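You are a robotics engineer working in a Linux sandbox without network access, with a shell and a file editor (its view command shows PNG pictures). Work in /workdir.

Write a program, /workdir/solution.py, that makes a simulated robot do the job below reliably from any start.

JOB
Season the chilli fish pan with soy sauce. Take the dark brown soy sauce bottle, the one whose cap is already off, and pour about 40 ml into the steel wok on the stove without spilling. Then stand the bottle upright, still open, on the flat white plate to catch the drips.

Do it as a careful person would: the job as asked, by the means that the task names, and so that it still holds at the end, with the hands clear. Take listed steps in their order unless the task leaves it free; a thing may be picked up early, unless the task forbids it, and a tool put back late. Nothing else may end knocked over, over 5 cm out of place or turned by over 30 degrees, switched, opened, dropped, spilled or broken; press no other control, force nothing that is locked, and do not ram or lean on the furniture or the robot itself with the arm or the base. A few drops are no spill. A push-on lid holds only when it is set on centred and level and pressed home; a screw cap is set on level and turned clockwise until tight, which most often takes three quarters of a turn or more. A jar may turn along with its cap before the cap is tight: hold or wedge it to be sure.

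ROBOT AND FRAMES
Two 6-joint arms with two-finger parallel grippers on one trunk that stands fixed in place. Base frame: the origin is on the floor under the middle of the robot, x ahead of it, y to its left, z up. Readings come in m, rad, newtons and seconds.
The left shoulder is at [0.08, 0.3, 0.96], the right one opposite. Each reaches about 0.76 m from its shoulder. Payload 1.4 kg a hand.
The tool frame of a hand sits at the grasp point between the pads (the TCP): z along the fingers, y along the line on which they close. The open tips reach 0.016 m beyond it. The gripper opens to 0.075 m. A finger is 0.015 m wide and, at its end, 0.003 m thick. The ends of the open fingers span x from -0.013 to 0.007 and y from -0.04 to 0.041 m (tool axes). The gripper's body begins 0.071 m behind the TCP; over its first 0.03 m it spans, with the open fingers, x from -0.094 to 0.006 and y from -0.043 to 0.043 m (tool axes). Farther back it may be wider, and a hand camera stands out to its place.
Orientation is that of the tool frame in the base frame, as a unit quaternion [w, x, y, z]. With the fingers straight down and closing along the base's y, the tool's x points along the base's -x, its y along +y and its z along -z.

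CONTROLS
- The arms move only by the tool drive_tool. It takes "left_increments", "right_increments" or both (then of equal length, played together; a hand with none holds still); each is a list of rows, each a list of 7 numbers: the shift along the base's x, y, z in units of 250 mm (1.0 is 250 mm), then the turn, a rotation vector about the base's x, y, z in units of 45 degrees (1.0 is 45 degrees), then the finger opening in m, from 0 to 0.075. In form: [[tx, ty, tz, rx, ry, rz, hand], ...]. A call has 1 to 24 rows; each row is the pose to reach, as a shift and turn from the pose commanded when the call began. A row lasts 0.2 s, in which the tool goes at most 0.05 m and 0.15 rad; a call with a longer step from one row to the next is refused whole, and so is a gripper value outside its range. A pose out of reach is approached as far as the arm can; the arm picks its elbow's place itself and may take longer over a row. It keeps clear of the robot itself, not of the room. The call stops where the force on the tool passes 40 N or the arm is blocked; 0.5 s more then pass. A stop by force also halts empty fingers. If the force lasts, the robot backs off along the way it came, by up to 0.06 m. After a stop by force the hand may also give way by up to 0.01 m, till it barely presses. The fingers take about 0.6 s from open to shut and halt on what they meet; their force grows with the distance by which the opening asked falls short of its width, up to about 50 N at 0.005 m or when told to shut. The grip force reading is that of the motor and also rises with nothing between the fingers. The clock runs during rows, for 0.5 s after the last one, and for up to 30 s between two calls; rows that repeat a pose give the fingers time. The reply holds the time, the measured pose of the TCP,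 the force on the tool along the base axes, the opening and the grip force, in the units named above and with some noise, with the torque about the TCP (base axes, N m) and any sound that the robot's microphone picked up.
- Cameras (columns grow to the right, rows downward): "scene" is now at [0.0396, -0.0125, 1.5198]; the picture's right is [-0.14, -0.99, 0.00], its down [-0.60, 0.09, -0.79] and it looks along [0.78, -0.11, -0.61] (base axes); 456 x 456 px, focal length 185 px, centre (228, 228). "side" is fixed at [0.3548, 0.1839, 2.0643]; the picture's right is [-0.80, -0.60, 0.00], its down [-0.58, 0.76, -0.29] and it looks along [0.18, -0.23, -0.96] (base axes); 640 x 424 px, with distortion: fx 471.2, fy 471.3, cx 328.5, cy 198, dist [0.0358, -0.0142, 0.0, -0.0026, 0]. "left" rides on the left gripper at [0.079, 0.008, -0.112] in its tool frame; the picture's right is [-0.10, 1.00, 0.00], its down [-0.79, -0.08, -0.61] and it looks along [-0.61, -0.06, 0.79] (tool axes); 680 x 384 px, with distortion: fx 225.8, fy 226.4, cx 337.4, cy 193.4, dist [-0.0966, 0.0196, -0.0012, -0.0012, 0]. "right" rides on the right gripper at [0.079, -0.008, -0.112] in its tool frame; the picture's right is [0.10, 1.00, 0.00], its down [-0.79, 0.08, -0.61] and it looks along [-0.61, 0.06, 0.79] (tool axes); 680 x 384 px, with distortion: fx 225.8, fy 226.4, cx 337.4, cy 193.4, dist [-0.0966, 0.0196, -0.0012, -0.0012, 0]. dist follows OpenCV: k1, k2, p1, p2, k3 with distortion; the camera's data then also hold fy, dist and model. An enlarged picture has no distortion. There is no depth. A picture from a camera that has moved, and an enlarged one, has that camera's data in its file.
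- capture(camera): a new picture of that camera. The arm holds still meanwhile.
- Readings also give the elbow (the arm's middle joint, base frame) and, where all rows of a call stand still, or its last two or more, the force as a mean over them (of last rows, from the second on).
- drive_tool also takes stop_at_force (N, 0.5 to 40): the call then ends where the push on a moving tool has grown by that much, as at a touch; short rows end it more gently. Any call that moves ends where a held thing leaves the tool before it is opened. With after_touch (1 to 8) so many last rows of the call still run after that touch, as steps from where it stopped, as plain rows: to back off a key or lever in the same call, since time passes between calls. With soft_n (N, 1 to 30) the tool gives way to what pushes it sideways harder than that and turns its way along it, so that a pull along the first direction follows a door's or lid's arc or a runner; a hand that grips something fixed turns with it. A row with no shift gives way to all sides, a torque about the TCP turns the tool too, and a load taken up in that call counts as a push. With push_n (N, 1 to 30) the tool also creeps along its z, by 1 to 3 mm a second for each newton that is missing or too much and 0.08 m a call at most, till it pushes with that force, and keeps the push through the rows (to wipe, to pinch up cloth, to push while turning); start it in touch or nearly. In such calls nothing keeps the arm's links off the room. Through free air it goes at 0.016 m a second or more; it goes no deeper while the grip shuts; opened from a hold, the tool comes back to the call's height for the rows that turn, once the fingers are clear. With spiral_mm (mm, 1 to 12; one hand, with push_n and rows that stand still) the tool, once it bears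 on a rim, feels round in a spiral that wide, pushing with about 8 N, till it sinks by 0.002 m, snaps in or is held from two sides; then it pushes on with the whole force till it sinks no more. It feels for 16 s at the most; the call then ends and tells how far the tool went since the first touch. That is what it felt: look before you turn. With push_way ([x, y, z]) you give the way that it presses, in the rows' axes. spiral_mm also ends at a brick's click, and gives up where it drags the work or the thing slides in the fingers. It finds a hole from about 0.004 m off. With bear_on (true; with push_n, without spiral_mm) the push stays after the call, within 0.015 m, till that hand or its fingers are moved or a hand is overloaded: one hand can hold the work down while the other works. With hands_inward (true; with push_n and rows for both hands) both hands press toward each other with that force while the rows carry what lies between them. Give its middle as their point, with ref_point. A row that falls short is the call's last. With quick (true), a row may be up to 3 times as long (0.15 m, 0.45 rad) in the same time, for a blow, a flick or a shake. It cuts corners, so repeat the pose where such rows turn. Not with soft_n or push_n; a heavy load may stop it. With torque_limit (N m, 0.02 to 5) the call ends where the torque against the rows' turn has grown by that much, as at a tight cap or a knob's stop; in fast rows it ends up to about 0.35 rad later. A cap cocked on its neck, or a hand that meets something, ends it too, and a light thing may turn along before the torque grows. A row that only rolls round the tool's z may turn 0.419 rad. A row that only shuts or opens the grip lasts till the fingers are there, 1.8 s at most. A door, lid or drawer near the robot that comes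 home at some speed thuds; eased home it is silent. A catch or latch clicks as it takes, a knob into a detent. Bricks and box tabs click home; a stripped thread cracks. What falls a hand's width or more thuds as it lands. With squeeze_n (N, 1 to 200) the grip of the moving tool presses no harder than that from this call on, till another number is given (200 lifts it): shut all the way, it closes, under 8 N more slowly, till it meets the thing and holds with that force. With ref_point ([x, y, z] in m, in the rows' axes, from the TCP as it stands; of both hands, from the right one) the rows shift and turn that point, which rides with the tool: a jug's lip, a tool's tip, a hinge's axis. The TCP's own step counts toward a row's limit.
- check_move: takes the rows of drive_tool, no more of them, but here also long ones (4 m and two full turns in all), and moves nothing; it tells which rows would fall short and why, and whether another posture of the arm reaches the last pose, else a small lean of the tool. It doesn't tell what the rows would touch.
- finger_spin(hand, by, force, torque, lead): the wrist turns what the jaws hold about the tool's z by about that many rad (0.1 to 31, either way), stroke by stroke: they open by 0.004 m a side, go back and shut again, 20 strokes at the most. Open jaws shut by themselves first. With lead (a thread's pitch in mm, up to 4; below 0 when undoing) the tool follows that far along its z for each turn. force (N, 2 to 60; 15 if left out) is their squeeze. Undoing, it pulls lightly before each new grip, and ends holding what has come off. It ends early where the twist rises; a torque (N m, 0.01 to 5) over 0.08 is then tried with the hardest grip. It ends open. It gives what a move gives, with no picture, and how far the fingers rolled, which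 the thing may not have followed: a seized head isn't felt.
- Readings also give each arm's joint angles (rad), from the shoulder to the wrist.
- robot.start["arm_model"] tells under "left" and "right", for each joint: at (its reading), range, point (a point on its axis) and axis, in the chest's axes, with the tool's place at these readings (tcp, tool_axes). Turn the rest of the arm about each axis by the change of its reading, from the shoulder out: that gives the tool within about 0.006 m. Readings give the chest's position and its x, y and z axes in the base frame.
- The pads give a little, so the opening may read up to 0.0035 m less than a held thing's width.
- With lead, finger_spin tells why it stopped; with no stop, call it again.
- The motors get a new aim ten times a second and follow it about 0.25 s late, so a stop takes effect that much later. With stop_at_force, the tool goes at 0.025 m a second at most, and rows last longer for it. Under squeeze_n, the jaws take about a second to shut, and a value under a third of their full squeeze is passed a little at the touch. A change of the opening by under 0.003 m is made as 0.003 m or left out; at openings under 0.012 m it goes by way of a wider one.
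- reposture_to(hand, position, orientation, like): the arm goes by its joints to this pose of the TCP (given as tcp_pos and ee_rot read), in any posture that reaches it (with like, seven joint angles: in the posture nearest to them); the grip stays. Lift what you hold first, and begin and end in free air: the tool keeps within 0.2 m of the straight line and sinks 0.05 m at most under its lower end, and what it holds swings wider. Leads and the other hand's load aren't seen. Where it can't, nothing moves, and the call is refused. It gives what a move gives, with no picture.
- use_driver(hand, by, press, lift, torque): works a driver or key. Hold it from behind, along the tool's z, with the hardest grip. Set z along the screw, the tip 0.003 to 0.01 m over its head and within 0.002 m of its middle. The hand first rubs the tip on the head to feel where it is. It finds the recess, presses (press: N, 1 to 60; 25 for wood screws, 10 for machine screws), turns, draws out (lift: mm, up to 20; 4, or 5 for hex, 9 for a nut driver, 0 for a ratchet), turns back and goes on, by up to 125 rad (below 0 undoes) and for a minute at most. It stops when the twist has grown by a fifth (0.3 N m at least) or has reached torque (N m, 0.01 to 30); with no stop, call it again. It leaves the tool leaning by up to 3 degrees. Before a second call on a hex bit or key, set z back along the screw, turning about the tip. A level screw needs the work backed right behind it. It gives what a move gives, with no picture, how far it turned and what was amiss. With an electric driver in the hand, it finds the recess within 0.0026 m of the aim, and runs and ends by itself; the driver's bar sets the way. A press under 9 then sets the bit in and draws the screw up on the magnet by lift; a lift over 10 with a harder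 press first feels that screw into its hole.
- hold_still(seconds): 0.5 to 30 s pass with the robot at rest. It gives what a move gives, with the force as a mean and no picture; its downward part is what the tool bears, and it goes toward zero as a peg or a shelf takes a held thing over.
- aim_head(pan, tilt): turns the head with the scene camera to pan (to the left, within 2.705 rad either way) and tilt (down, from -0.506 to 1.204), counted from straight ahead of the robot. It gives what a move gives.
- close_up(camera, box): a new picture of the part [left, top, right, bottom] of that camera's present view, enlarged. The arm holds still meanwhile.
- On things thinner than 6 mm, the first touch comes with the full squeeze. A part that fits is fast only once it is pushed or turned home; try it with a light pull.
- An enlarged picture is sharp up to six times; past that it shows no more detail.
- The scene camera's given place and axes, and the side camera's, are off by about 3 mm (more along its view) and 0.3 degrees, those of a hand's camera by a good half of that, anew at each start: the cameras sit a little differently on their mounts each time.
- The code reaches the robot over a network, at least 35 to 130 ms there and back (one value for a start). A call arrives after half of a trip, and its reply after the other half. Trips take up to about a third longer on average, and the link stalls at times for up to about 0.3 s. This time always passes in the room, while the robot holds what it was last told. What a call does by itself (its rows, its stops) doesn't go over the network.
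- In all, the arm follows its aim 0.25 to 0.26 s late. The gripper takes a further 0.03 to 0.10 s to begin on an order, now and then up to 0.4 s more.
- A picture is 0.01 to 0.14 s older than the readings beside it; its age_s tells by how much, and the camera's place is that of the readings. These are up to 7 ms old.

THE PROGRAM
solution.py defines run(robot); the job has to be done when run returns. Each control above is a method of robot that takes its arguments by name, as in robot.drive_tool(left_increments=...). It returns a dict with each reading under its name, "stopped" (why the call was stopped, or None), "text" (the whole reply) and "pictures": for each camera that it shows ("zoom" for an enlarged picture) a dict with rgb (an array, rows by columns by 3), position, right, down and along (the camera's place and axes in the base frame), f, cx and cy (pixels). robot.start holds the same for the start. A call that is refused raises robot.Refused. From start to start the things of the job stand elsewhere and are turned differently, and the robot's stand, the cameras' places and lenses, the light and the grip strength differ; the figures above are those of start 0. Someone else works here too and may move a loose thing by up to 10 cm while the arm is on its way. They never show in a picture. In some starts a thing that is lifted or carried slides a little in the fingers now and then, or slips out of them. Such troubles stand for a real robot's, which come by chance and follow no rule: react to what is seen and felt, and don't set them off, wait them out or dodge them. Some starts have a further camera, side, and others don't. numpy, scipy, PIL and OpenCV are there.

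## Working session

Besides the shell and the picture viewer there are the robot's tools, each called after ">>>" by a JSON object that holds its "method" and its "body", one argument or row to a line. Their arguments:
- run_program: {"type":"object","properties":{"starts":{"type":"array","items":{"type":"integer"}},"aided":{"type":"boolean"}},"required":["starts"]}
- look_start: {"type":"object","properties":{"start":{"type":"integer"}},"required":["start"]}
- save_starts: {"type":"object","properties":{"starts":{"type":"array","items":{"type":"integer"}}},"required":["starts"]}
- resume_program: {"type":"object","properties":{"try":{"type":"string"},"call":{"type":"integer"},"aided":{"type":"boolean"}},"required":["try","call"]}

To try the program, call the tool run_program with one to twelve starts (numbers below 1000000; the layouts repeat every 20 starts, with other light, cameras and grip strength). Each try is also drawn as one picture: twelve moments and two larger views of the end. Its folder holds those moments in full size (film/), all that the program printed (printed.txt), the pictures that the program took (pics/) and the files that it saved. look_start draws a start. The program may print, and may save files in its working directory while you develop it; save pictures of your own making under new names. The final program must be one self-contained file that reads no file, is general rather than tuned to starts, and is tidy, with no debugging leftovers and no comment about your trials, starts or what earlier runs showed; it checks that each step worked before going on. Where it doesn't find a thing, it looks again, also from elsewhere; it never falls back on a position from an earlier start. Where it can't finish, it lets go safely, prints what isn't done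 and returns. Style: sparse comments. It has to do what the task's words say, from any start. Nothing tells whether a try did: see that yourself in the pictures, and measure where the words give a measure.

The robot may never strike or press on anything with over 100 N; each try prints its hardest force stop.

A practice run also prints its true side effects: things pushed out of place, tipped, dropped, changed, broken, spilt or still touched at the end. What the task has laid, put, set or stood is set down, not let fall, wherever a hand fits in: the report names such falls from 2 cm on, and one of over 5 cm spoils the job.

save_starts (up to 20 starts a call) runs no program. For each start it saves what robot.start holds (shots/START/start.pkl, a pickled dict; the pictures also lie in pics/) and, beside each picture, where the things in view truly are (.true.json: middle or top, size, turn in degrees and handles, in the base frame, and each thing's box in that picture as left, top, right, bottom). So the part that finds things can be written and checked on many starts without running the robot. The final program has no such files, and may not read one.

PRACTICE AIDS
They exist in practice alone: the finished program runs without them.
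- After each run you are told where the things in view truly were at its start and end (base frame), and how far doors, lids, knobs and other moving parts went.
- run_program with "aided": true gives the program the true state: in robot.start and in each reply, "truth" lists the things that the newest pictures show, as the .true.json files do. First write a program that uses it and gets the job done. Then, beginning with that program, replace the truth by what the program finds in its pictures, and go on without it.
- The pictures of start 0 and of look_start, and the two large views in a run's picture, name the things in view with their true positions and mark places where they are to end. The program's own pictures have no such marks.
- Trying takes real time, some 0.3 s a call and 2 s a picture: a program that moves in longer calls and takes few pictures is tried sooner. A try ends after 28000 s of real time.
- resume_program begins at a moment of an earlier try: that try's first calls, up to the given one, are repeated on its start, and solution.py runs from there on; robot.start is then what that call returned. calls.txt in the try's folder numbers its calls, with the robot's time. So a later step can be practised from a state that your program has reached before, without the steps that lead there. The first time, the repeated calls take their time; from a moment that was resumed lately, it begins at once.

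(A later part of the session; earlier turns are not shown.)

>>> {"method": "run_program", "body": {
  "starts": [5,11,15,16,17,18,19,20],
  "aided": true
}}

```text
start 5: the program ran to its end; ended at 140 s after 171 calls; force stops 0; side effects: none; picture: runs/009_start5/film.png
truly, at the start (base frame, m): soy sauce bottle middle [0.374, 0.179, 0.994], turned -33.0 degrees; steel kadai middle [0.672, -0.06, 1.076], turned -89.0 degrees; serving plate middle [0.586, 0.213, 0.92], turned 95.0 degrees; back right burner knob middle [0.522, -0.338, 0.954], turned to 0.0 degrees (shut 0.0, open 170.0); back left burner knob middle [0.522, -0.205, 0.954], turned to 0.0 degrees (shut 0.0, open 170.0); front right burner knob middle [0.522, -0.471, 0.954], turned to 0.0 degrees (shut 0.0, open 170.0); bottle cap middle [0.5, 0.5, 0.918], turned -90.0 degrees; front left burner knob middle [0.522, -0.072, 0.954], turned to 0.0 degrees (shut 0.0, open 170.0); tablespoon middle [0.48, 0.7, 0.919], turned -90.0 degrees; igniter button middle [0.54, -0.007, 0.951], slid to -0.0 (shut 0.0, open 0.006); pan support middle [0.667, -0.375, 1.012], turned -41.0 degrees; small burner head middle [0.667, -0.375, 1.008], turned -40.0 degrees; top drawer unit drawer middle [0.562, 0.435, 0.779], slid to 0.0 (shut 0.0, open 0.475); steel skimmer middle [0.608, -0.115, 1.103], turned -142.0 degrees
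truly, at the end (base frame, m): soy sauce bottle middle [0.582, 0.211, 1.0], turned -22.0 degrees; steel kadai middle [0.672, -0.06, 1.076], turned -89.0 degrees; serving plate middle [0.586, 0.213, 0.92], turned 95.0 degrees; back right burner knob middle [0.522, -0.338, 0.954], turned to 0.0 degrees (shut 0.0, open 170.0); back left burner knob middle [0.522, -0.205, 0.954], turned to 0.0 degrees (shut 0.0, open 170.0); front right burner knob middle [0.522, -0.471, 0.954], turned to 0.0 degrees (shut 0.0, open 170.0); front left burner knob middle [0.522, -0.072, 0.954], turned to 0.0 degrees (shut 0.0, open 170.0); igniter button middle [0.54, -0.007, 0.951], slid to -0.0 (shut 0.0, open 0.006); pan support middle [0.667, -0.375, 1.012], turned -41.0 degrees; small burner head middle [0.667, -0.375, 1.008], turned -40.0 degrees; bottle cap middle [0.5, 0.5, 0.918], turned -90.0 degrees; steel skimmer middle [0.608, -0.115, 1.103], turned -142.0 degrees
truly, parts that move: back right burner knob turns from 0 (shut) to 170 (open) degrees: 0 at the start, 0 to 0 on the way, 0 at the end; back left burner knob turns from 0 (shut) to 170 (open) degrees: 0 at the start, 0 to 0 on the way, 0 at the end; front right burner knob turns from 0 (shut) to 170 (open) degrees: 0 at the start, 0 to 0 on the way, 0 at the end; front left burner knob turns from 0 (shut) to 170 (open) degrees: 0 at the start, 0 to 0 on the way, 0 at the end; igniter button slides from 0 (shut) to 6 (open) mm: -0 at the start, -0 to -0 on the way, -0 at the end; top drawer unit drawer slides from 0 (shut) to 475 (open) mm: 0 at the start, 0 to 0 on the way, 0 at the end
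The bottle slid in the fingers; taking it anew.
Poured 40 of 102 ml.
Done: the bottle stands open on the plate.

start 11: the program ran to its end; ended at 120 s after 144 calls; force stops 0; side effects: none; picture: runs/009_start11/film.png
truly, at the start (base frame, m): soy sauce bottle middle [0.39, 0.256, 0.994], turned 76.0 degrees; steel kadai middle [0.672, -0.06, 1.076], turned -89.0 degrees; serving plate middle [0.584, 0.267, 0.92], turned -87.0 degrees; back right burner knob middle [0.522, -0.338, 0.954], turned to 0.0 degrees (shut 0.0, open 170.0); back left burner knob middle [0.522, -0.205, 0.954], turned to 0.0 degrees (shut 0.0, open 170.0); front right burner knob middle [0.522, -0.471, 0.954], turned to 0.0 degrees (shut 0.0, open 170.0); bottle cap middle [0.5, 0.5, 0.918], turned -90.0 degrees; front left burner knob middle [0.522, -0.072, 0.954], turned to 0.0 degrees (shut 0.0, open 170.0); tablespoon middle [0.48, 0.7, 0.919], turned -90.0 degrees; igniter button middle [0.54, -0.007, 0.951], slid to -0.0 (shut 0.0, open 0.006); pan support middle [0.667, -0.375, 1.012], turned -41.0 degrees; small burner head middle [0.667, -0.375, 1.008], turned -40.0 degrees; top drawer unit drawer middle [0.562, 0.435, 0.779], slid to 0.0 (shut 0.0, open 0.475); steel skimmer middle [0.608, -0.115, 1.103], turned -142.0 degrees
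truly, at the end (base frame, m): soy sauce bottle middle [0.586, 0.269, 1.0], turned 80.0 degrees; steel kadai middle [0.672, -0.06, 1.076], turned -89.0 degrees; serving plate middle [0.584, 0.267, 0.92], turned -87.0 degrees; back right burner knob middle [0.522, -0.338, 0.954], turned to 0.0 degrees (shut 0.0, open 170.0); back left burner knob middle [0.522, -0.205, 0.954], turned to 0.0 degrees (shut 0.0, open 170.0); front right burner knob middle [0.522, -0.471, 0.954], turned to 0.0 degrees (shut 0.0, open 170.0); front left burner knob middle [0.522, -0.072, 0.954], turned to 0.0 degrees (shut 0.0, open 170.0); igniter button middle [0.54, -0.007, 0.951], slid to -0.0 (shut 0.0, open 0.006); pan support middle [0.667, -0.375, 1.012], turned -41.0 degrees; bottle cap middle [0.5, 0.5, 0.918], turned -90.0 degrees; small burner head middle [0.667, -0.375, 1.008], turned -40.0 degrees; steel skimmer middle [0.608, -0.115, 1.103], turned -142.0 degrees
truly, parts that move: back right burner knob turns from 0 (shut) to 170 (open) degrees: 0 at the start, 0 to 0 on the way, 0 at the end; back left burner knob turns from 0 (shut) to 170 (open) degrees: 0 at the start, 0 to 0 on the way, 0 at the end; front right burner knob turns from 0 (shut) to 170 (open) degrees: 0 at the start, 0 to 0 on the way, 0 at the end; front left burner knob turns from 0 (shut) to 170 (open) degrees: 0 at the start, 0 to 0 on the way, 0 at the end; igniter button slides from 0 (shut) to 6 (open) mm: -0 at the start, -0 to -0 on the way, -0 at the end; top drawer unit drawer slides from 0 (shut) to 475 (open) mm: 0 at the start, 0 to 0 on the way, 0 at the end; second drawer unit drawer slides from 0 (shut) to 475 (open) mm: 0 at the start, 0 to 0 on the way, 0 at the end
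Poured 39 of 85 ml.
Done: the bottle stands open on the plate.

start 15: the program ran to its end; ended at 120 s after 144 calls; force stops 0; side effects: none; picture: runs/009_start15/film.png
truly, at the start (base frame, m): soy sauce bottle middle [0.384, 0.184, 0.994], turned -177.0 degrees; steel kadai middle [0.672, -0.06, 1.076], turned -89.0 degrees; serving plate middle [0.6, 0.2, 0.92], turned -90.0 degrees; back right burner knob middle [0.522, -0.338, 0.954], turned to 0.0 degrees (shut 0.0, open 170.0); back left burner knob middle [0.522, -0.205, 0.954], turned to 0.0 degrees (shut 0.0, open 170.0); front right burner knob middle [0.522, -0.471, 0.954], turned to 0.0 degrees (shut 0.0, open 170.0); bottle cap middle [0.5, 0.5, 0.918], turned -90.0 degrees; front left burner knob middle [0.522, -0.072, 0.954], turned to 0.0 degrees (shut 0.0, open 170.0); tablespoon middle [0.48, 0.7, 0.919], turned -90.0 degrees; igniter button middle [0.54, -0.007, 0.951], slid to -0.0 (shut 0.0, open 0.006); pan support middle [0.667, -0.375, 1.012], turned -41.0 degrees; small burner head middle [0.667, -0.375, 1.008], turned -40.0 degrees; top drawer unit drawer middle [0.562, 0.435, 0.779], slid to 0.0 (shut 0.0, open 0.475); steel skimmer middle [0.608, -0.115, 1.103], turned -142.0 degrees
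truly, at the end (base frame, m): soy sauce bottle middle [0.601, 0.199, 1.0], turned -168.0 degrees; steel kadai middle [0.672, -0.06, 1.076], turned -89.0 degrees; serving plate middle [0.6, 0.2, 0.92], turned -90.0 degrees; back right burner knob middle [0.522, -0.338, 0.954], turned to 0.0 degrees (shut 0.0, open 170.0); back left burner knob middle [0.522, -0.205, 0.954], turned to 0.0 degrees (shut 0.0, open 170.0); front right burner knob middle [0.522, -0.471, 0.954], turned to 0.0 degrees (shut 0.0, open 170.0); front left burner knob middle [0.522, -0.072, 0.954], turned to 0.0 degrees (shut 0.0, open 170.0); igniter button middle [0.54, -0.007, 0.951], slid to -0.0 (shut 0.0, open 0.006); pan support middle [0.667, -0.375, 1.012], turned -41.0 degrees; small burner head middle [0.667, -0.375, 1.008], turned -40.0 degrees; bottle cap middle [0.5, 0.5, 0.918], turned -90.0 degrees; steel skimmer middle [0.608, -0.115, 1.103], turned -142.0 degrees
truly, parts that move: back right burner knob turns from 0 (shut) to 170 (open) degrees: 0 at the start, 0 to 0 on the way, 0 at the end; back left burner knob turns from 0 (shut) to 170 (open) degrees: 0 at the start, 0 to 0 on the way, 0 at the end; front right burner knob turns from 0 (shut) to 170 (open) degrees: 0 at the start, 0 to 0 on the way, 0 at the end; front left burner knob turns from 0 (shut) to 170 (open) degrees: 0 at the start, 0 to 0 on the way, 0 at the end; igniter button slides from 0 (shut) to 6 (open) mm: -0 at the start, -0 to -0 on the way, -0 at the end; top drawer unit drawer slides from 0 (shut) to 475 (open) mm: 0 at the start, 0 to 0 on the way, 0 at the end
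Poured 38 of 120 ml.
Done: the bottle stands open on the plate.

start 16: the program ran to its end; ended at 129 s after 156 calls; force stops 0; side effects: none; picture: runs/009_start16/film.png
truly, at the start (base frame, m): soy sauce bottle middle [0.564, -0.063, 0.994], turned 65.0 degrees; steel kadai middle [0.503, -0.447, 1.076], turned -134.0 degrees; serving plate middle [0.678, -0.165, 0.92], turned -137.0 degrees; front left burner knob middle [0.389, -0.349, 0.954], turned to 0.0 degrees (shut 0.0, open 170.0); back left burner knob middle [0.295, -0.443, 0.954], turned to 0.0 degrees (shut 0.0, open 170.0); igniter button middle [0.448, -0.316, 0.951], slid to -0.0 (shut 0.0, open 0.006); steel skimmer middle [0.419, -0.44, 1.103], turned 173.0 degrees; large burner head middle [0.503, -0.447, 1.008], turned -60.0 degrees; pan support middle [0.503, -0.447, 1.012], turned -88.0 degrees; back right burner knob middle [0.201, -0.537, 0.954], turned to 0.0 degrees (shut 0.0, open 170.0); small burner head middle [0.278, -0.666, 1.008], turned -85.0 degrees; pan support middle [0.278, -0.666, 1.012], turned -86.0 degrees; gas stove middle [0.491, -0.648, 0.958], turned -135.0 degrees; front right burner knob middle [0.107, -0.631, 0.954], turned to 0.0 degrees (shut 0.0, open 170.0)
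truly, at the end (base frame, m): soy sauce bottle middle [0.682, -0.165, 1.0], turned 53.0 degrees; steel kadai middle [0.503, -0.447, 1.076], turned -134.0 degrees; serving plate middle [0.678, -0.165, 0.92], turned -137.0 degrees; front left burner knob middle [0.389, -0.349, 0.954], turned to 0.0 degrees (shut 0.0, open 170.0); steel skimmer middle [0.419, -0.44, 1.103], turned 173.0 degrees; back left burner knob middle [0.295, -0.443, 0.954], turned to 0.0 degrees (shut 0.0, open 170.0); pan support middle [0.503, -0.447, 1.012], turned -88.0 degrees; back right burner knob middle [0.201, -0.537, 0.954], turned to 0.0 degrees (shut 0.0, open 170.0)
truly, parts that move: front left burner knob turns from 0 (shut) to 170 (open) degrees: 0 at the start, 0 to 0 on the way, 0 at the end; back left burner knob turns from 0 (shut) to 170 (open) degrees: 0 at the start, 0 to 0 on the way, 0 at the end; igniter button slides from 0 (shut) to 6 (open) mm: -0 at the start, -0 to -0 on the way, -0 at the end; back right burner knob turns from 0 (shut) to 170 (open) degrees: 0 at the start, 0 to 0 on the way, 0 at the end; front right burner knob turns from 0 (shut) to 170 (open) degrees: 0 at the start, 0 to 0 on the way, 0 at the end; top drawer unit drawer slides from 0 (shut) to 475 (open) mm: 0 at the start, 0 to 0 on the way, 0 at the end; second drawer unit drawer slides from 0 (shut) to 475 (open) mm: 0 at the start, 0 to 0 on the way, 0 at the end
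Poured 40 of 102 ml.
Done: the bottle stands open on the plate.

start 17: the program ran to its end; ended at 117 s after 150 calls; force stops 0; side effects: none; picture: runs/009_start17/film.png
truly, at the start (base frame, m): soy sauce bottle middle [0.465, -0.095, 0.994], turned 169.0 degrees; steel kadai middle [0.503, -0.518, 1.076], turned -134.0 degrees; serving plate middle [0.636, -0.283, 0.92], turned -135.0 degrees; front left burner knob middle [0.389, -0.42, 0.954], turned to 0.0 degrees (shut 0.0, open 170.0); igniter button middle [0.448, -0.387, 0.951], slid to -0.0 (shut 0.0, open 0.006); back left burner knob middle [0.295, -0.514, 0.954], turned to 0.0 degrees (shut 0.0, open 170.0); pan support middle [0.503, -0.518, 1.012], turned -88.0 degrees; steel skimmer middle [0.419, -0.511, 1.103], turned 173.0 degrees; back right burner knob middle [0.201, -0.608, 0.954], turned to 0.0 degrees (shut 0.0, open 170.0)
truly, at the end (base frame, m): soy sauce bottle middle [0.642, -0.283, 1.0], turned 121.0 degrees; steel kadai middle [0.503, -0.518, 1.076], turned -134.0 degrees; serving plate middle [0.636, -0.283, 0.92], turned -135.0 degrees; front left burner knob middle [0.389, -0.42, 0.954], turned to 0.0 degrees (shut 0.0, open 170.0); steel skimmer middle [0.419, -0.511, 1.103], turned 173.0 degrees; back left burner knob middle [0.295, -0.514, 0.954], turned to 0.0 degrees (shut 0.0, open 170.0); pan support middle [0.503, -0.518, 1.012], turned -88.0 degrees; back right burner knob middle [0.201, -0.608, 0.954], turned to 0.0 degrees (shut 0.0, open 170.0)
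truly, parts that move: front left burner knob turns from 0 (shut) to 170 (open) degrees: 0 at the start, 0 to 0 on the way, 0 at the end; igniter button slides from 0 (shut) to 6 (open) mm: -0 at the start, -0 to -0 on the way, -0 at the end; back left burner knob turns from 0 (shut) to 170 (open) degrees: 0 at the start, 0 to 0 on the way, 0 at the end; back right burner knob turns from 0 (shut) to 170 (open) degrees: 0 at the start, 0 to 0 on the way, 0 at the end; top drawer unit drawer slides from 0 (shut) to 475 (open) mm: 0 at the start, 0 to 0 on the way, 0 at the end
Poured 38 of 99 ml.
Done: the bottle stands open on the plate.

start 18: the program ran to its end; ended at 183 s after 200 calls; force stops 0; side effects: none; picture: runs/009_start18/film.png
truly, at the start (base frame, m): soy sauce bottle middle [0.354, 0.179, 0.994], turned 96.0 degrees; steel kadai middle [0.672, -0.06, 1.076], turned -89.0 degrees; serving plate middle [0.584, 0.269, 0.92], turned 74.0 degrees; back right burner knob middle [0.522, -0.338, 0.954], turned to 0.0 degrees (shut 0.0, open 170.0); back left burner knob middle [0.522, -0.205, 0.954], turned to 0.0 degrees (shut 0.0, open 170.0); front right burner knob middle [0.522, -0.471, 0.954], turned to 0.0 degrees (shut 0.0, open 170.0); bottle cap middle [0.5, 0.5, 0.918], turned -90.0 degrees; front left burner knob middle [0.522, -0.072, 0.954], turned to 0.0 degrees (shut 0.0, open 170.0); tablespoon middle [0.48, 0.7, 0.919], turned -90.0 degrees; igniter button middle [0.54, -0.007, 0.951], slid to -0.0 (shut 0.0, open 0.006); pan support middle [0.667, -0.375, 1.012], turned -41.0 degrees; small burner head middle [0.667, -0.375, 1.008], turned -40.0 degrees; top drawer unit drawer middle [0.562, 0.435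, 0.779], slid to 0.0 (shut 0.0, open 0.475); steel skimmer middle [0.608, -0.115, 1.103], turned -142.0 degrees
truly, at the end (base frame, m): soy sauce bottle middle [0.589, 0.266, 1.0], turned 102.0 degrees; steel kadai middle [0.672, -0.06, 1.076], turned -89.0 degrees; serving plate middle [0.584, 0.269, 0.92], turned 74.0 degrees; back right burner knob middle [0.522, -0.338, 0.954], turned to 0.0 degrees (shut 0.0, open 170.0); back left burner knob middle [0.522, -0.205, 0.954], turned to 0.0 degrees (shut 0.0, open 170.0); front right burner knob middle [0.522, -0.471, 0.954], turned to 0.0 degrees (shut 0.0, open 170.0); front left burner knob middle [0.522, -0.072, 0.954], turned to 0.0 degrees (shut 0.0, open 170.0); pan support middle [0.667, -0.375, 1.012], turned -41.0 degrees; small burner head middle [0.667, -0.375, 1.008], turned -40.0 degrees; bottle cap middle [0.5, 0.5, 0.918], turned -90.0 degrees; steel skimmer middle [0.608, -0.115, 1.103], turned -142.0 degrees
truly, parts that move: back right burner knob turns from 0 (shut) to 170 (open) degrees: 0 at the start, 0 to 0 on the way, 0 at the end; back left burner knob turns from 0 (shut) to 170 (open) degrees: 0 at the start, 0 to 0 on the way, 0 at the end; front right burner knob turns from 0 (shut) to 170 (open) degrees: 0 at the start, 0 to 0 on the way, 0 at the end; front left burner knob turns from 0 (shut) to 170 (open) degrees: 0 at the start, 0 to 0 on the way, 0 at the end; igniter button slides from 0 (shut) to 6 (open) mm: -0 at the start, -0 to -0 on the way, -0 at the end; top drawer unit drawer slides from 0 (shut) to 475 (open) mm: 0 at the start, 0 to 0 on the way, 0 at the end
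The bottle slid in the fingers; taking it anew.
The bottle slid in the fingers; taking it anew.
Poured 37 of 90 ml.
Done: the bottle stands open on the plate.

start 19: the program ran to its end; ended at 117 s after 150 calls; force stops 0; side effects: none; picture: runs/009_start19/film.png
truly, at the start (base frame, m): soy sauce bottle middle [0.386, 0.163, 0.994], turned 139.0 degrees; steel kadai middle [0.672, -0.11, 1.076], turned -89.0 degrees; serving plate middle [0.581, 0.212, 0.92], turned 93.0 degrees; back left burner knob middle [0.522, -0.255, 0.954], turned to 0.0 degrees (shut 0.0, open 170.0); back right burner knob middle [0.522, -0.388, 0.954], turned to 0.0 degrees (shut 0.0, open 170.0); bottle cap middle [0.5, 0.45, 0.918], turned -90.0 degrees; front left burner knob middle [0.522, -0.122, 0.954], turned to 0.0 degrees (shut 0.0, open 170.0); tablespoon middle [0.48, 0.65, 0.919], turned -90.0 degrees; front right burner knob middle [0.522, -0.521, 0.954], turned to 0.0 degrees (shut 0.0, open 170.0); igniter button middle [0.54, -0.057, 0.951], slid to -0.0 (shut 0.0, open 0.006); pan support middle [0.667, -0.425, 1.012], turned -41.0 degrees; small burner head middle [0.667, -0.425, 1.008], turned -40.0 degrees; steel skimmer middle [0.608, -0.165, 1.103], turned -142.0 degrees; top drawer unit drawer middle [0.562, 0.385, 0.779], slid to 0.0 (shut 0.0, open 0.475); pan support middle [0.672, -0.11, 1.012], turned -43.0 degrees; large burner head middle [0.672, -0.11, 1.008], turned -15.0 degrees
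truly, at the end (base frame, m): soy sauce bottle middle [0.584, 0.21, 1.0], turned 152.0 degrees; steel kadai middle [0.672, -0.11, 1.076], turned -89.0 degrees; serving plate middle [0.581, 0.212, 0.92], turned 93.0 degrees; back left burner knob middle [0.522, -0.255, 0.954], turned to 0.0 degrees (shut 0.0, open 170.0); back right burner knob middle [0.522, -0.388, 0.954], turned to 0.0 degrees (shut 0.0, open 170.0); front left burner knob middle [0.522, -0.122, 0.954], turned to 0.0 degrees (shut 0.0, open 170.0); front right burner knob middle [0.522, -0.521, 0.954], turned to 0.0 degrees (shut 0.0, open 170.0); igniter button middle [0.54, -0.057, 0.951], slid to -0.0 (shut 0.0, open 0.006); bottle cap middle [0.5, 0.45, 0.918], turned -90.0 degrees; pan support middle [0.667, -0.425, 1.012], turned -41.0 degrees; small burner head middle [0.667, -0.425, 1.008], turned -40.0 degrees; steel skimmer middle [0.608, -0.165, 1.103], turned -142.0 degrees; pan support middle [0.672, -0.11, 1.012], turned -43.0 degrees; large burner head middle [0.672, -0.11, 1.008], turned -15.0 degrees
truly, parts that move: back left burner knob turns from 0 (shut) to 170 (open) degrees: 0 at the start, 0 to 0 on the way, 0 at the end; back right burner knob turns from 0 (shut) to 170 (open) degrees: 0 at the start, 0 to 0 on the way, 0 at the end; front left burner knob turns from 0 (shut) to 170 (open) degrees: 0 at the start, 0 to 0 on the way, 0 at the end; front right burner knob turns from 0 (shut) to 170 (open) degrees: 0 at the start, 0 to 0 on the way, 0 at the end; igniter button slides from 0 (shut) to 6 (open) mm: -0 at the start, -0 to -0 on the way, -0 at the end; top drawer unit drawer slides from 0 (shut) to 475 (open) mm: 0 at the start, 0 to 0 on the way, 0 at the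 end
Poured 42 of 91 ml.
Done: the bottle stands open on the plate.

start 20: the program ran to its end; ended at 106 s after 133 calls; force stops 0; side effects: none; picture: runs/009_start20/film.png
truly, at the start (base frame, m): soy sauce bottle middle [0.402, 0.114, 0.994], turned -46.0 degrees; steel kadai middle [0.722, -0.11, 1.076], turned -89.0 degrees; serving plate middle [0.65, 0.15, 0.92], turned -90.0 degrees; back left burner knob middle [0.572, -0.255, 0.954], turned to 0.0 degrees (shut 0.0, open 170.0); back right burner knob middle [0.572, -0.388, 0.954], turned to 0.0 degrees (shut 0.0, open 170.0); front left burner knob middle [0.572, -0.122, 0.954], turned to 0.0 degrees (shut 0.0, open 170.0); bottle cap middle [0.55, 0.45, 0.918], turned -90.0 degrees; front right burner knob middle [0.572, -0.521, 0.954], turned to 0.0 degrees (shut 0.0, open 170.0); igniter button middle [0.59, -0.057, 0.951], slid to -0.0 (shut 0.0, open 0.006); top drawer unit drawer middle [0.612, 0.385, 0.779], slid to 0.0 (shut 0.0, open 0.475); pan support middle [0.717, -0.425, 1.012], turned -41.0 degrees; small burner head middle [0.717, -0.425, 1.008], turned -40.0 degrees; steel skimmer middle [0.658, -0.165, 1.103], turned -142.0 degrees; tablespoon middle [0.53, 0.65, 0.919], turned -90.0 degrees; pan support middle [0.722, -0.11, 1.012], turned -43.0 degrees; second drawer unit drawer middle [0.612, 0.385, 0.635], slid to 0.0 (shut 0.0, open 0.475)
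truly, at the end (base frame, m): soy sauce bottle middle [0.654, 0.148, 1.0], turned -31.0 degrees; steel kadai middle [0.722, -0.11, 1.076], turned -89.0 degrees; serving plate middle [0.65, 0.15, 0.92], turned -90.0 degrees; back left burner knob middle [0.572, -0.255, 0.954], turned to 0.0 degrees (shut 0.0, open 170.0); back right burner knob middle [0.572, -0.388, 0.954], turned to 0.0 degrees (shut 0.0, open 170.0); front left burner knob middle [0.572, -0.122, 0.954], turned to 0.0 degrees (shut 0.0, open 170.0); front right burner knob middle [0.572, -0.521, 0.954], turned to 0.0 degrees (shut 0.0, open 170.0); igniter button middle [0.59, -0.057, 0.951], slid to -0.0 (shut 0.0, open 0.006); pan support middle [0.717, -0.425, 1.012], turned -41.0 degrees; small burner head middle [0.717, -0.425, 1.008], turned -40.0 degrees; steel skimmer middle [0.658, -0.165, 1.103], turned -142.0 degrees; pan support middle [0.722, -0.11, 1.012], turned -43.0 degrees; large burner head middle [0.722, -0.11, 1.008], turned -15.0 degrees; bottle cap middle [0.55, 0.45, 0.918], turned -90.0 degrees
truly, parts that move: back left burner knob turns from 0 (shut) to 170 (open) degrees: 0 at the start, 0 to 0 on the way, 0 at the end; back right burner knob turns from 0 (shut) to 170 (open) degrees: 0 at the start, 0 to 0 on the way, 0 at the end; front left burner knob turns from 0 (shut) to 170 (open) degrees: 0 at the start, 0 to 0 on the way, 0 at the end; front right burner knob turns from 0 (shut) to 170 (open) degrees: 0 at the start, 0 to 0 on the way, 0 at the end; igniter button slides from 0 (shut) to 6 (open) mm: -0 at the start, -0 to -0 on the way, -0 at the end; top drawer unit drawer slides from 0 (shut) to 475 (open) mm: 0 at the start, 0 to 0 on the way, 0 at the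 end; second drawer unit drawer slides from 0 (shut) to 475 (open) mm: 0 at the start, 0 to 0 on the way, 0 at the end
Poured 41 of 103 ml.
Done: the bottle stands open on the plate.
```

```bash
cd /workdir && ls && wc -l src/*.py && cat dev/build.sh && cat src/a_base.py src/b_see.py
```

```text
dev
pics
runs
shots
solution.py
src
start0
  156 src/a_base.py
  225 src/b_see.py
  322 src/c_arm.py
  302 src/d_job.py
 1005 total
cd /workdir; cat src/a_base.py src/b_see.py src/c_arm.py src/d_job.py > dev/main.py
if [ "$1" = final ]; then cp dev/main.py solution.py; else cat dev/main.py dev/wrap.py $1 > solution.py; fi
"""Pour about 40 ml of soy sauce into the wok, then stand the open bottle on the white plate."""
import cv2
import numpy as np
from scipy.ndimage import gaussian_filter1d, grey_opening, maximum_filter, maximum_filter1d, uniform_filter1d
from scipy.optimize import brentq, least_squares
from scipy.spatial.transform import Rotation

UP = np.array([0.0, 0.0, 1.0])
DOSE_ML, ENOUGH_ML = 40.0, 36.0

# Sizes and heights of the things, in m; heights on the bottle count from its foot.
COUNTER = 0.91
PLATE_R, PLATE_TOP, PLATE_FLOOR = 0.1, 0.929, 0.916
WOK_R, WOK_RIM = 0.149, 1.116
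HANDLES_R, HANDLES_TOP = 0.2, 1.131
BOTTLE_R, BOTTLE_H, MOUTH_R = 0.026, 0.168, 0.0116
STRIPES = np.array([0.031, 0.0895])
BORE = ([0.003, 0.095, 0.103, 0.118, 0.133, 0.145, BOTTLE_H],
        [0.023, 0.023, 0.0221, 0.0179, 0.0137, MOUTH_R, MOUTH_R])
SAUCE_R, SAUCE_FLOOR = 0.0218, 0.0048

GRIP_H, GRIP_PITCH, STAND_OFF = 0.075, np.radians(21), 0.085
OPEN, PARK_R, PARK_Z, CARRY_Z = 0.075, 0.25, 1.17, 1.05

# Balls (x, y, z, radius) that outline the hand, its camera and the wrist, in tool axes.
HAND = np.array(
    [[x, y, z, 0.003] for x in (-0.094, -0.044, 0.006) for y in (-0.043, 0.043) for z in (-0.071, -0.11)]
    + [[x, y, z, 0.003] for x, z in ((-0.003, 0.014), (-0.05, -0.03), (0.006, -0.03)) for y in (-0.04, 0.04)]
    + [[0.079, 0, -0.117, 0.02], [0.03, 0, -0.125, 0.012], [-0.1, 0, -0.1, 0.018],
       [-0.044, 0, -0.135, 0.036], [-0.044, 0, -0.17, 0.042]])


class Failed(Exception):
    """The job can't go on."""


class Slipped(Exception):
    """The bottle has slid too far in the fingers, or out of them."""


# ---------------------------------------------------------------- geometry

def norm(v):
    return np.linalg.norm(v, axis=-1)


def unit(v):
    v = np.asarray(v, float)
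    return v / norm(v)[..., None]


def rot(v):
    return Rotation.from_rotvec(v).as_matrix()


def rotvec(R):
    return Rotation.from_matrix(R).as_rotvec()


def heading(angle):
    return np.stack([np.cos(angle), np.sin(angle), np.zeros_like(angle)], -1)


def at_height(p, z):
    return np.array([p[0], p[1], z])


def angle_between(a, b):
    return np.arccos(np.clip(a @ b, -1, 1))


def segment_distance(points, a, b):
    t = np.clip((points - a) @ (b - a) / ((b - a) @ (b - a)), 0, 1)
    return norm(points - a - t[..., None] * (b - a))


def along_sight(view, point, z):
    """The point at height z that the camera sees in line with this one."""
    return view.pos + (point - view.pos) * (z - view.pos[2]) / (point[2] - view.pos[2])


def side_grip(azimuth):
    """Tool axes for taking an upright bottle from the side."""
    z = heading(azimuth) * np.cos(GRIP_PITCH) - UP * np.sin(GRIP_PITCH)
    y = np.cross(UP, heading(azimuth))
    return np.column_stack([np.cross(y, z), y, z])


# The bottle's foot and axis in tool axes, as it is meant to sit in the hand.
GRIP = side_grip(0.0).T @ [-0.003, 0.0, -GRIP_H], side_grip(0.0).T @ UP


# ---------------------------------------------------------------- pictures

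class View:
    """A picture with its camera."""

    def __init__(self, picture):
        self.img = np.asarray(picture["rgb"], np.float32)
        self.size = np.array(self.img.shape[1::-1])
        self.pos = np.array(picture["position"], float)
        self.axes = Rotation.from_matrix(np.column_stack([picture[k] for k in ("right", "down", "along")])).as_matrix()
        self.f = np.array([picture["f"], picture.get("fy", picture["f"])])
        self.c = np.array([picture["cx"], picture["cy"]]) - 0.5
        self.dist = picture.get("dist")

    def project(self, points):
        d = (np.asarray(points) - self.pos) @ self.axes
        n = d[..., :2] / np.maximum(d[..., 2:], 1e-3)
        if self.dist is not None:
            k1, k2, p1, p2, k3 = self.dist
            x, y = n[..., 0], n[..., 1]
            r2 = np.minimum(x * x + y * y, 4.0)
            k = 1 + r2 * (k1 + r2 * (k2 + r2 * k3))
            n = np.stack([x * k + 2 * p1 * x * y + p2 * (r2 + 2 * x * x),
                          y * k + 2 * p2 * x * y + p1 * (r2 + 2 * y * y)], -1)
        return n * self.f + self.c

    def rays(self, uv):
        n = (uv - self.c) / self.f
        if self.dist is not None:
            n = cv2.undistortPoints(n[:, None], np.eye(3), np.asarray(self.dist, float))[:, 0]
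        return unit(np.c_[n, np.ones(len(n))] @ self.axes.T)

    def inside(self, uv, margin=1):
        return ((uv > margin) & (uv < self.size - 1 - margin)).all(-1)

    def log_gray(self, blur=0.0):
        gray = self.img.mean(2)
        return np.log((cv2.GaussianBlur(gray, (0, 0), blur) if blur else gray) + 8)


def sample(img, uv):
    n = uv.size // 2
    grid = np.zeros((-(-n // 1000) * 1000, 2), np.float32)
    grid[:n] = uv.reshape(-1, 2)
    out = cv2.remap(img, grid.reshape(-1, 1000, 2), None, cv2.INTER_LINEAR, borderMode=cv2.BORDER_REPLICATE)
    return out.reshape((-1,) + img.shape[2:])[:n].reshape(uv.shape[:-1] + img.shape[2:])


def lattice(centre, directions, spans, steps):
    ticks = [np.arange(-span, span + 1e-6, step) for span, step in zip(spans, steps)]
    return centre + np.stack(np.meshgrid(*ticks, indexing="ij"), -1) @ np.array(directions)


def workspace(z, step):
    return lattice([0.52, 0.0, z], np.eye(3)[:2], (0.38, 0.85), (step, step))


def peaks(grid, score, size, count):
    """The best local maxima, as (score, point)."""
    found = np.flatnonzero(score == maximum_filter(score, size))
    found = found[np.argsort(-score.ravel()[found])[:count]]
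    return list(zip(score.ravel()[found], grid.reshape(-1, 3)[found]))


# ---------------------------------------------------------------- plate and wok

def ring(count):
    return heading(np.arange(count) * 2 * np.pi / count)


def disc_guesses(view, radius, z):
    gray, grid = view.log_gray(0.7), workspace(z, 0.008)

    def at(r):
        return sample(gray, view.project(grid[:, :, None] + r * ring(32)))

    edge = np.clip(at(radius - 0.008) - at(radius + 0.012), -0.3, 0.7).mean(-1)
    score = edge + 0.3 * at(0.5 * radius).mean(-1)
    return [p for _, p in peaks(grid, np.where(view.inside(view.project(grid), 5), score, -9), 9, 4)]


def fit_disc(view, guess, radius, span):
    """Centre of a bright level rim near the guess, and the share of it that is seen."""
    gray, spokes = view.log_gray(0.8), ring(120)
    grid = lattice(guess, np.eye(3)[:2], (span, span), (0.003, 0.003))
    inner, outer = (sample(gray, view.project(grid[:, :, None] + (radius + d) * spokes[::3])) for d in (-0.004, 0.005))
    centre = peaks(grid, np.clip(inner - outer, -0.2, 0.5).mean(-1), 3, 1)[0][1]
    for reach in (6, 3):
        uv = view.project(centre + radius * spokes)
        normal = unit(np.roll(uv, -1, 0) - np.roll(uv, 1, 0))[:, ::-1] * [1, -1]
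        normal *= np.sign(((uv - uv.mean(0)) * normal).sum(1))[:, None]
        shifts = np.arange(-reach, reach + 0.1, 0.25)
        drop = np.subtract(*(sample(gray, uv[:, None] + (shifts + d)[:, None] * normal[:, None]) for d in (-1.5, 1.5)))
        seen = (drop.max(1) > 0.25) & view.inside(uv, 3)
        edge = uv + shifts[drop.argmax(1), None] * normal

        def miss(c):
            return ((view.project(c + radius * spokes) - edge) * normal).sum(1)[seen]

        centre = least_squares(lambda c: np.r_[miss(c), (c[2] - guess[2]) / 0.003], centre,
                               loss="cauchy", x_scale=0.01).x
    share = np.sum(np.abs(miss(centre)) < 1.2) / len(spokes) * (abs(centre[2] - guess[2]) < 0.025)
    return along_sight(view, centre, guess[2]), share


def skimmer_points(wok, way, reach):
    """Points on the skimmer that leans in the wok, by their distance from the wok's middle."""
    rise = np.interp(reach, [0.02, 0.18, 0.255], [-0.072, 0.03, 0.064])
    return wok + np.asarray(reach)[:, None] * heading(way)[..., None, :] + rise[:, None] * UP


def find_skimmer(view, wok):
    """The way that the skimmer's handle points, and how clearly it shows."""
    gray, ways = view.log_gray(0.8), np.radians(np.arange(-180, 180, 1.0))
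    shifts = np.arange(-0.025, 0.025, 0.001)
    line = skimmer_points(wok, ways, np.linspace(0.05, 0.23, 28))
    uv = view.project(line[:, None] + shifts[:, None, None] * heading(ways + np.pi / 2)[:, None, None])
    strips = sample(gray, uv)
    step = np.abs(strips[:, 3:] - strips[:, :-3]) * view.inside(uv[:, 3:])
    edge = np.minimum(step, 0.25).mean(-1)
    other = maximum_filter1d(edge, 15, axis=1)
    score = np.minimum(edge[:, :-16], other[:, 16:]).max(1)
    return ways[score.argmax()], score.max()


# ---------------------------------------------------------------- bottle

def facing(view, feet, axis):
    """Directions across the bottle, toward the camera and sideways, and the camera's distance."""
    out = view.pos - feet
    out = out - (out @ axis)[..., None] * axis
    return unit(out), np.cross(axis, unit(out)), norm(out)


def on_label(view, feet, axis, angles, heights, radius=BOTTLE_R):
    """Pixels of the bottle's wall, by height and by angle from the side that faces the camera."""
    front, side, _ = facing(view, feet, axis)
    a = np.radians(angles)[:, None]
    wall = feet[..., None, :] + radius * (np.cos(a) * front[..., None, :] + np.sin(a) * side[..., None, :])
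    return view.project(wall[..., None, :, :] + np.asarray(heights)[:, None, None] * axis)


def bottle_guesses(view):
    """Places where a beige label stands between darker things."""
    r, g, b = np.log(cv2.GaussianBlur(view.img, (0, 0), 0.6) + 8).transpose(2, 0, 1)
    features, grid = np.dstack([(r + g + b) / 3, g - b - 0.5 * (r - g)]), workspace(COUNTER, 0.005)

    def at(*where):
        return sample(features, on_label(view, grid, UP, *where)).mean((2, 3))

    rest = [at([-25, 25], [0.012]), at([-25, 25], [0.108]), *(at([a], [0.045, 0.075], 0.04) for a in (-90, 90))]
    lead = at([-45, -15, 15, 45], [0.042, 0.06, 0.08]) - np.array(rest)
    brighter = np.clip(lead[:2, ..., 0], -1, 0.9).sum(0) + np.clip(lead[2:, ..., 0], 0, 0.25).sum(0)
    score = brighter + 6 * np.clip(lead[[0, 2, 3], ..., 1], -0.1, 0.12).sum(0)
    return [p for _, p in peaks(grid, np.where(view.inside(view.project(grid + 0.06 * UP), 5), score, -9), 11, 6)]


def stripe_score(view, gray, feet, axis):
    heights = STRIPES[[0, 0, 0, 1, 1, 1]] + [-0.0022, 0, 0.0032, -0.0032, 0, 0.0022]
    uv = on_label(view, feet, axis, [-52, -27, 0, 27, 52], heights)
    v = np.moveaxis(sample(gray, uv), -2, 0)
    low, high = (np.clip(np.minimum(v[rim] + 0.15, v[label]) - v[stripe], -0.2, 0.5).mean(-1)
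                 for rim, stripe, label in ((0, 1, 2), (5, 4, 3)))
    return (low + high + np.minimum(low, high)) * view.inside(uv[..., [1, 4], 2, :]).all(-1)


def stripe_pixels(view, gray, foot, axis, reach):
    """Rows of (column, row, height on the bottle) along the label's two dark stripes."""
    angles, shifts, found = np.linspace(-64, 64, 21), np.arange(-reach, reach, 0.0001), []
    for height in STRIPES:
        uv = [on_label(view, foot, axis, angles, height + shifts + d) for d in (-0.002, -0.0008, 0, 0.0008, 0.002)]
        v = sample(gray, np.array(uv))
        dip = np.minimum(v[0], v[4]) - v[1:4].mean(0)
        best = uv[2][gaussian_filter1d(dip, 3, axis=0).argmax(0), np.arange(len(angles))]
        found += [(*p, height) for p in best[(dip.max(0) > 0.15) & view.inside(best)]]
    return np.array(found).reshape(-1, 3)


def outline_pixels(view, soft, foot, axis, reach):
    front, side, distance = facing(view, foot, axis)
    heights, shifts, found = np.linspace(0.008, 0.09, 24), np.arange(-reach, reach, 0.0001), []
    radii = np.where(heights < STRIPES[0] - 0.003, BOTTLE_R - 0.0005, BOTTLE_R)
    for sign in (-1, 1):
        out = BOTTLE_R / distance * front + sign * np.sqrt(1 - (BOTTLE_R / distance) ** 2) * side
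        points = foot + heights[:, None, None] * axis + (radii[:, None] + shifts)[..., None] * out
        step = norm(np.subtract(*(sample(soft, view.project(points + d * out)) for d in (-0.0005, 0.0005))))
        step = gaussian_filter1d(step, 0.8, axis=0) * np.exp(-0.3 * (shifts / reach) ** 2)
        best = np.c_[view.project(points[np.arange(len(heights)), step.argmax(1)]), radii]
        found.append(best[(step.max(1) > 0.6) & view.inside(best[:, :2])])
    return np.vstack(found)


def fit_bottle(view, foot, axis, lean):
    """Refine a bottle's foot and axis on its stripes and outline; also gives the share of them that fits."""
    gray, soft = view.log_gray(), cv2.GaussianBlur(np.sqrt(view.img), (0, 0), 0.6)
    across, x = np.array(facing(view, foot, axis)[:2]), np.zeros(5)

    def pose(x):
        return foot + x[:3] - 0.06 * x[3:] @ across, unit(axis + x[3:] @ across)

    for reach in (0.005, 0.0025, 0.0012):
        arcs = stripe_pixels(view, gray, *pose(x), min(reach, 0.003))
        sides = outline_pixels(view, soft, *pose(x), reach)
        if len(arcs) < 10:
            return foot, axis, 0.0
        rays, n = view.rays(np.vstack([arcs, sides])[:, :2]), len(arcs)

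        def miss(x):
            f, a = pose(x)
            height, climb = (view.pos - f) @ a, rays @ a
            origin, flat = view.pos - f - height * a, rays - climb[:, None] * a
            nearest = -(flat @ origin) / norm(flat) ** 2
            radius = norm(origin + nearest[:, None] * flat)
            hit = nearest - np.sqrt(np.maximum(BOTTLE_R ** 2 - radius ** 2, 1e-7)) / norm(flat)
            return 1000 * np.r_[(height + climb * hit)[:n] - arcs[:, 2], radius[n:] - sides[:, 2]]

        x = least_squares(lambda x: np.r_[miss(x), x[:3] / 0.1, 0.2 * x[3:] / lean], x, loss="cauchy",
                          f_scale=200 * reach, x_scale=[0.01] * 3 + [0.1] * 2, max_nfev=25).x
    good = np.abs(miss(x)) < 0.5
    return *pose(x), min(good[:n].sum() / 42, good[n:].sum() / 32)


def find_bottle(view, foot, axis, spans, steps, leans=(0.0,), lean=0.1):
    """Foot and axis of the bottle within the spans (toward the camera, sideways, along it), or None."""
    gray, (front, side, _) = view.log_gray(), facing(view, foot, axis)
    grid, starts = lattice(foot, [front, side, axis], spans, steps), []
    for slope in leans:
        feet, a = grid - 0.06 * slope * side, unit(axis + slope * side)
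        starts += [(*peak, a) for peak in peaks(feet, np.array([stripe_score(view, gray, f, a) for f in feet]), 5, 2)]
    starts.sort(key=lambda start: -start[0])
    *pose, share = max((fit_bottle(view, f, a, lean) for _, f, a in starts[:3]), key=lambda fit: fit[2])
    return pose if share > 0.6 else None


# ---------------------------------------------------------------- sauce

def sauce_ml(level, tilt):
    """What the bottle holds at this tilt with the sauce's surface this high above its foot's middle."""
    heights = np.linspace(BORE[0][0], BOTTLE_H, 200)
    radii = np.interp(heights, *BORE)
    y = np.clip((level - heights * np.cos(tilt)) / np.sin(tilt) / radii, -1, 1)
    return 1e6 * np.mean(radii ** 2 * (np.arccos(-y) + y * np.sqrt(1 - y * y))) * (heights[-1] - heights[0])


def brim_ml(tilt):
    """What the bottle holds at this tilt with the sauce at its lip."""
    return sauce_ml(BOTTLE_H * np.cos(tilt) - MOUTH_R * np.sin(tilt), tilt)


def brim_tilt(ml):
    return brentq(lambda tilt: brim_ml(tilt) - np.clip(ml, 2, 180), 0.5, 2.2)


def see_sauce(view, foot, axis, up):
    """The ml in the tilted bottle, from the outline of the sauce's surface below the label; None if unclear."""
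    tilt, top = angle_between(axis, up), unit(up - (up @ axis) * axis)
    near = np.cross(axis, top) * np.sign(np.cross(axis, top) @ (view.pos - foot))
    levels = np.arange(-0.0205, 0.0205, 0.0001) * np.sin(tilt) + 0.015 * np.cos(tilt)
    soft = cv2.GaussianBlur(view.img, (0, 0), 0.8)

    def strip(heights, across):
        y = (levels[:, None] - heights * np.cos(tilt)) / np.sin(tilt)
        depth = np.sqrt(np.maximum(SAUCE_R ** 2 - y * y, 0))
        uv = view.project(foot + heights[:, None] * axis + y[..., None] * top + (depth * across)[..., None] * near)
        rgb = sample(soft, uv)
        light = np.log(rgb[..., 0] + 8)
        glare = maximum_filter1d((light - grey_opening(light, (17, 1)) > 0.3) & (rgb.min(-1) > 190), 5, axis=0)
        return light, rgb[..., 0] - rgb[..., 2], ~glare & view.inside(uv) & (depth > 0.006)

    def rise(light, warmth, usable):
        both = usable[8:] & usable[:-8]
        step = np.clip(light[8:] - light[:-8], -0.3, 1.2) + np.clip((warmth[8:] - warmth[:-8]) / brown, -0.3, 1.0)
        return gaussian_filter1d((step * both).sum(1) / np.maximum(both.sum(1), 15), 2)

    # Empty glass is bright and brown; the sauce is dark, and grey where it mirrors the room.
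    front = strip(np.linspace(0.006, 0.025, 40), 1.0)
    back = strip(np.r_[np.full(25, SAUCE_FLOOR), np.linspace(0.006, 0.014, 15)], np.r_[np.linspace(0.6, -0.9, 25), -np.ones(15)])
    cold, warm = np.percentile(front[1], [10, 95])
    brown = max(warm - cold, 20)
    glass_below = np.cumsum((front[1] > cold + 0.6 * brown).mean(1) > 0.5)[4:-4]
    from_above = np.clip(((view.pos - foot) @ up - levels[4:-4]) / 0.01, 0, 1)
    behind = from_above * rise(0.3 * back[0], *back[1:])
    score = rise(*front) + 1.2 * maximum_filter1d(behind, 41) + 0.3 * behind
    best = (score - glass_below / 60).argmax()
    if score[best] < 0.5 or not 8 < best < len(score) - 9:
        return None
    brighter_above = np.median(front[0][best + 4:]) > np.median(front[0][:best + 4]) + 0.1
    return sauce_ml(levels[best + 4], tilt) if brighter_above else None
```

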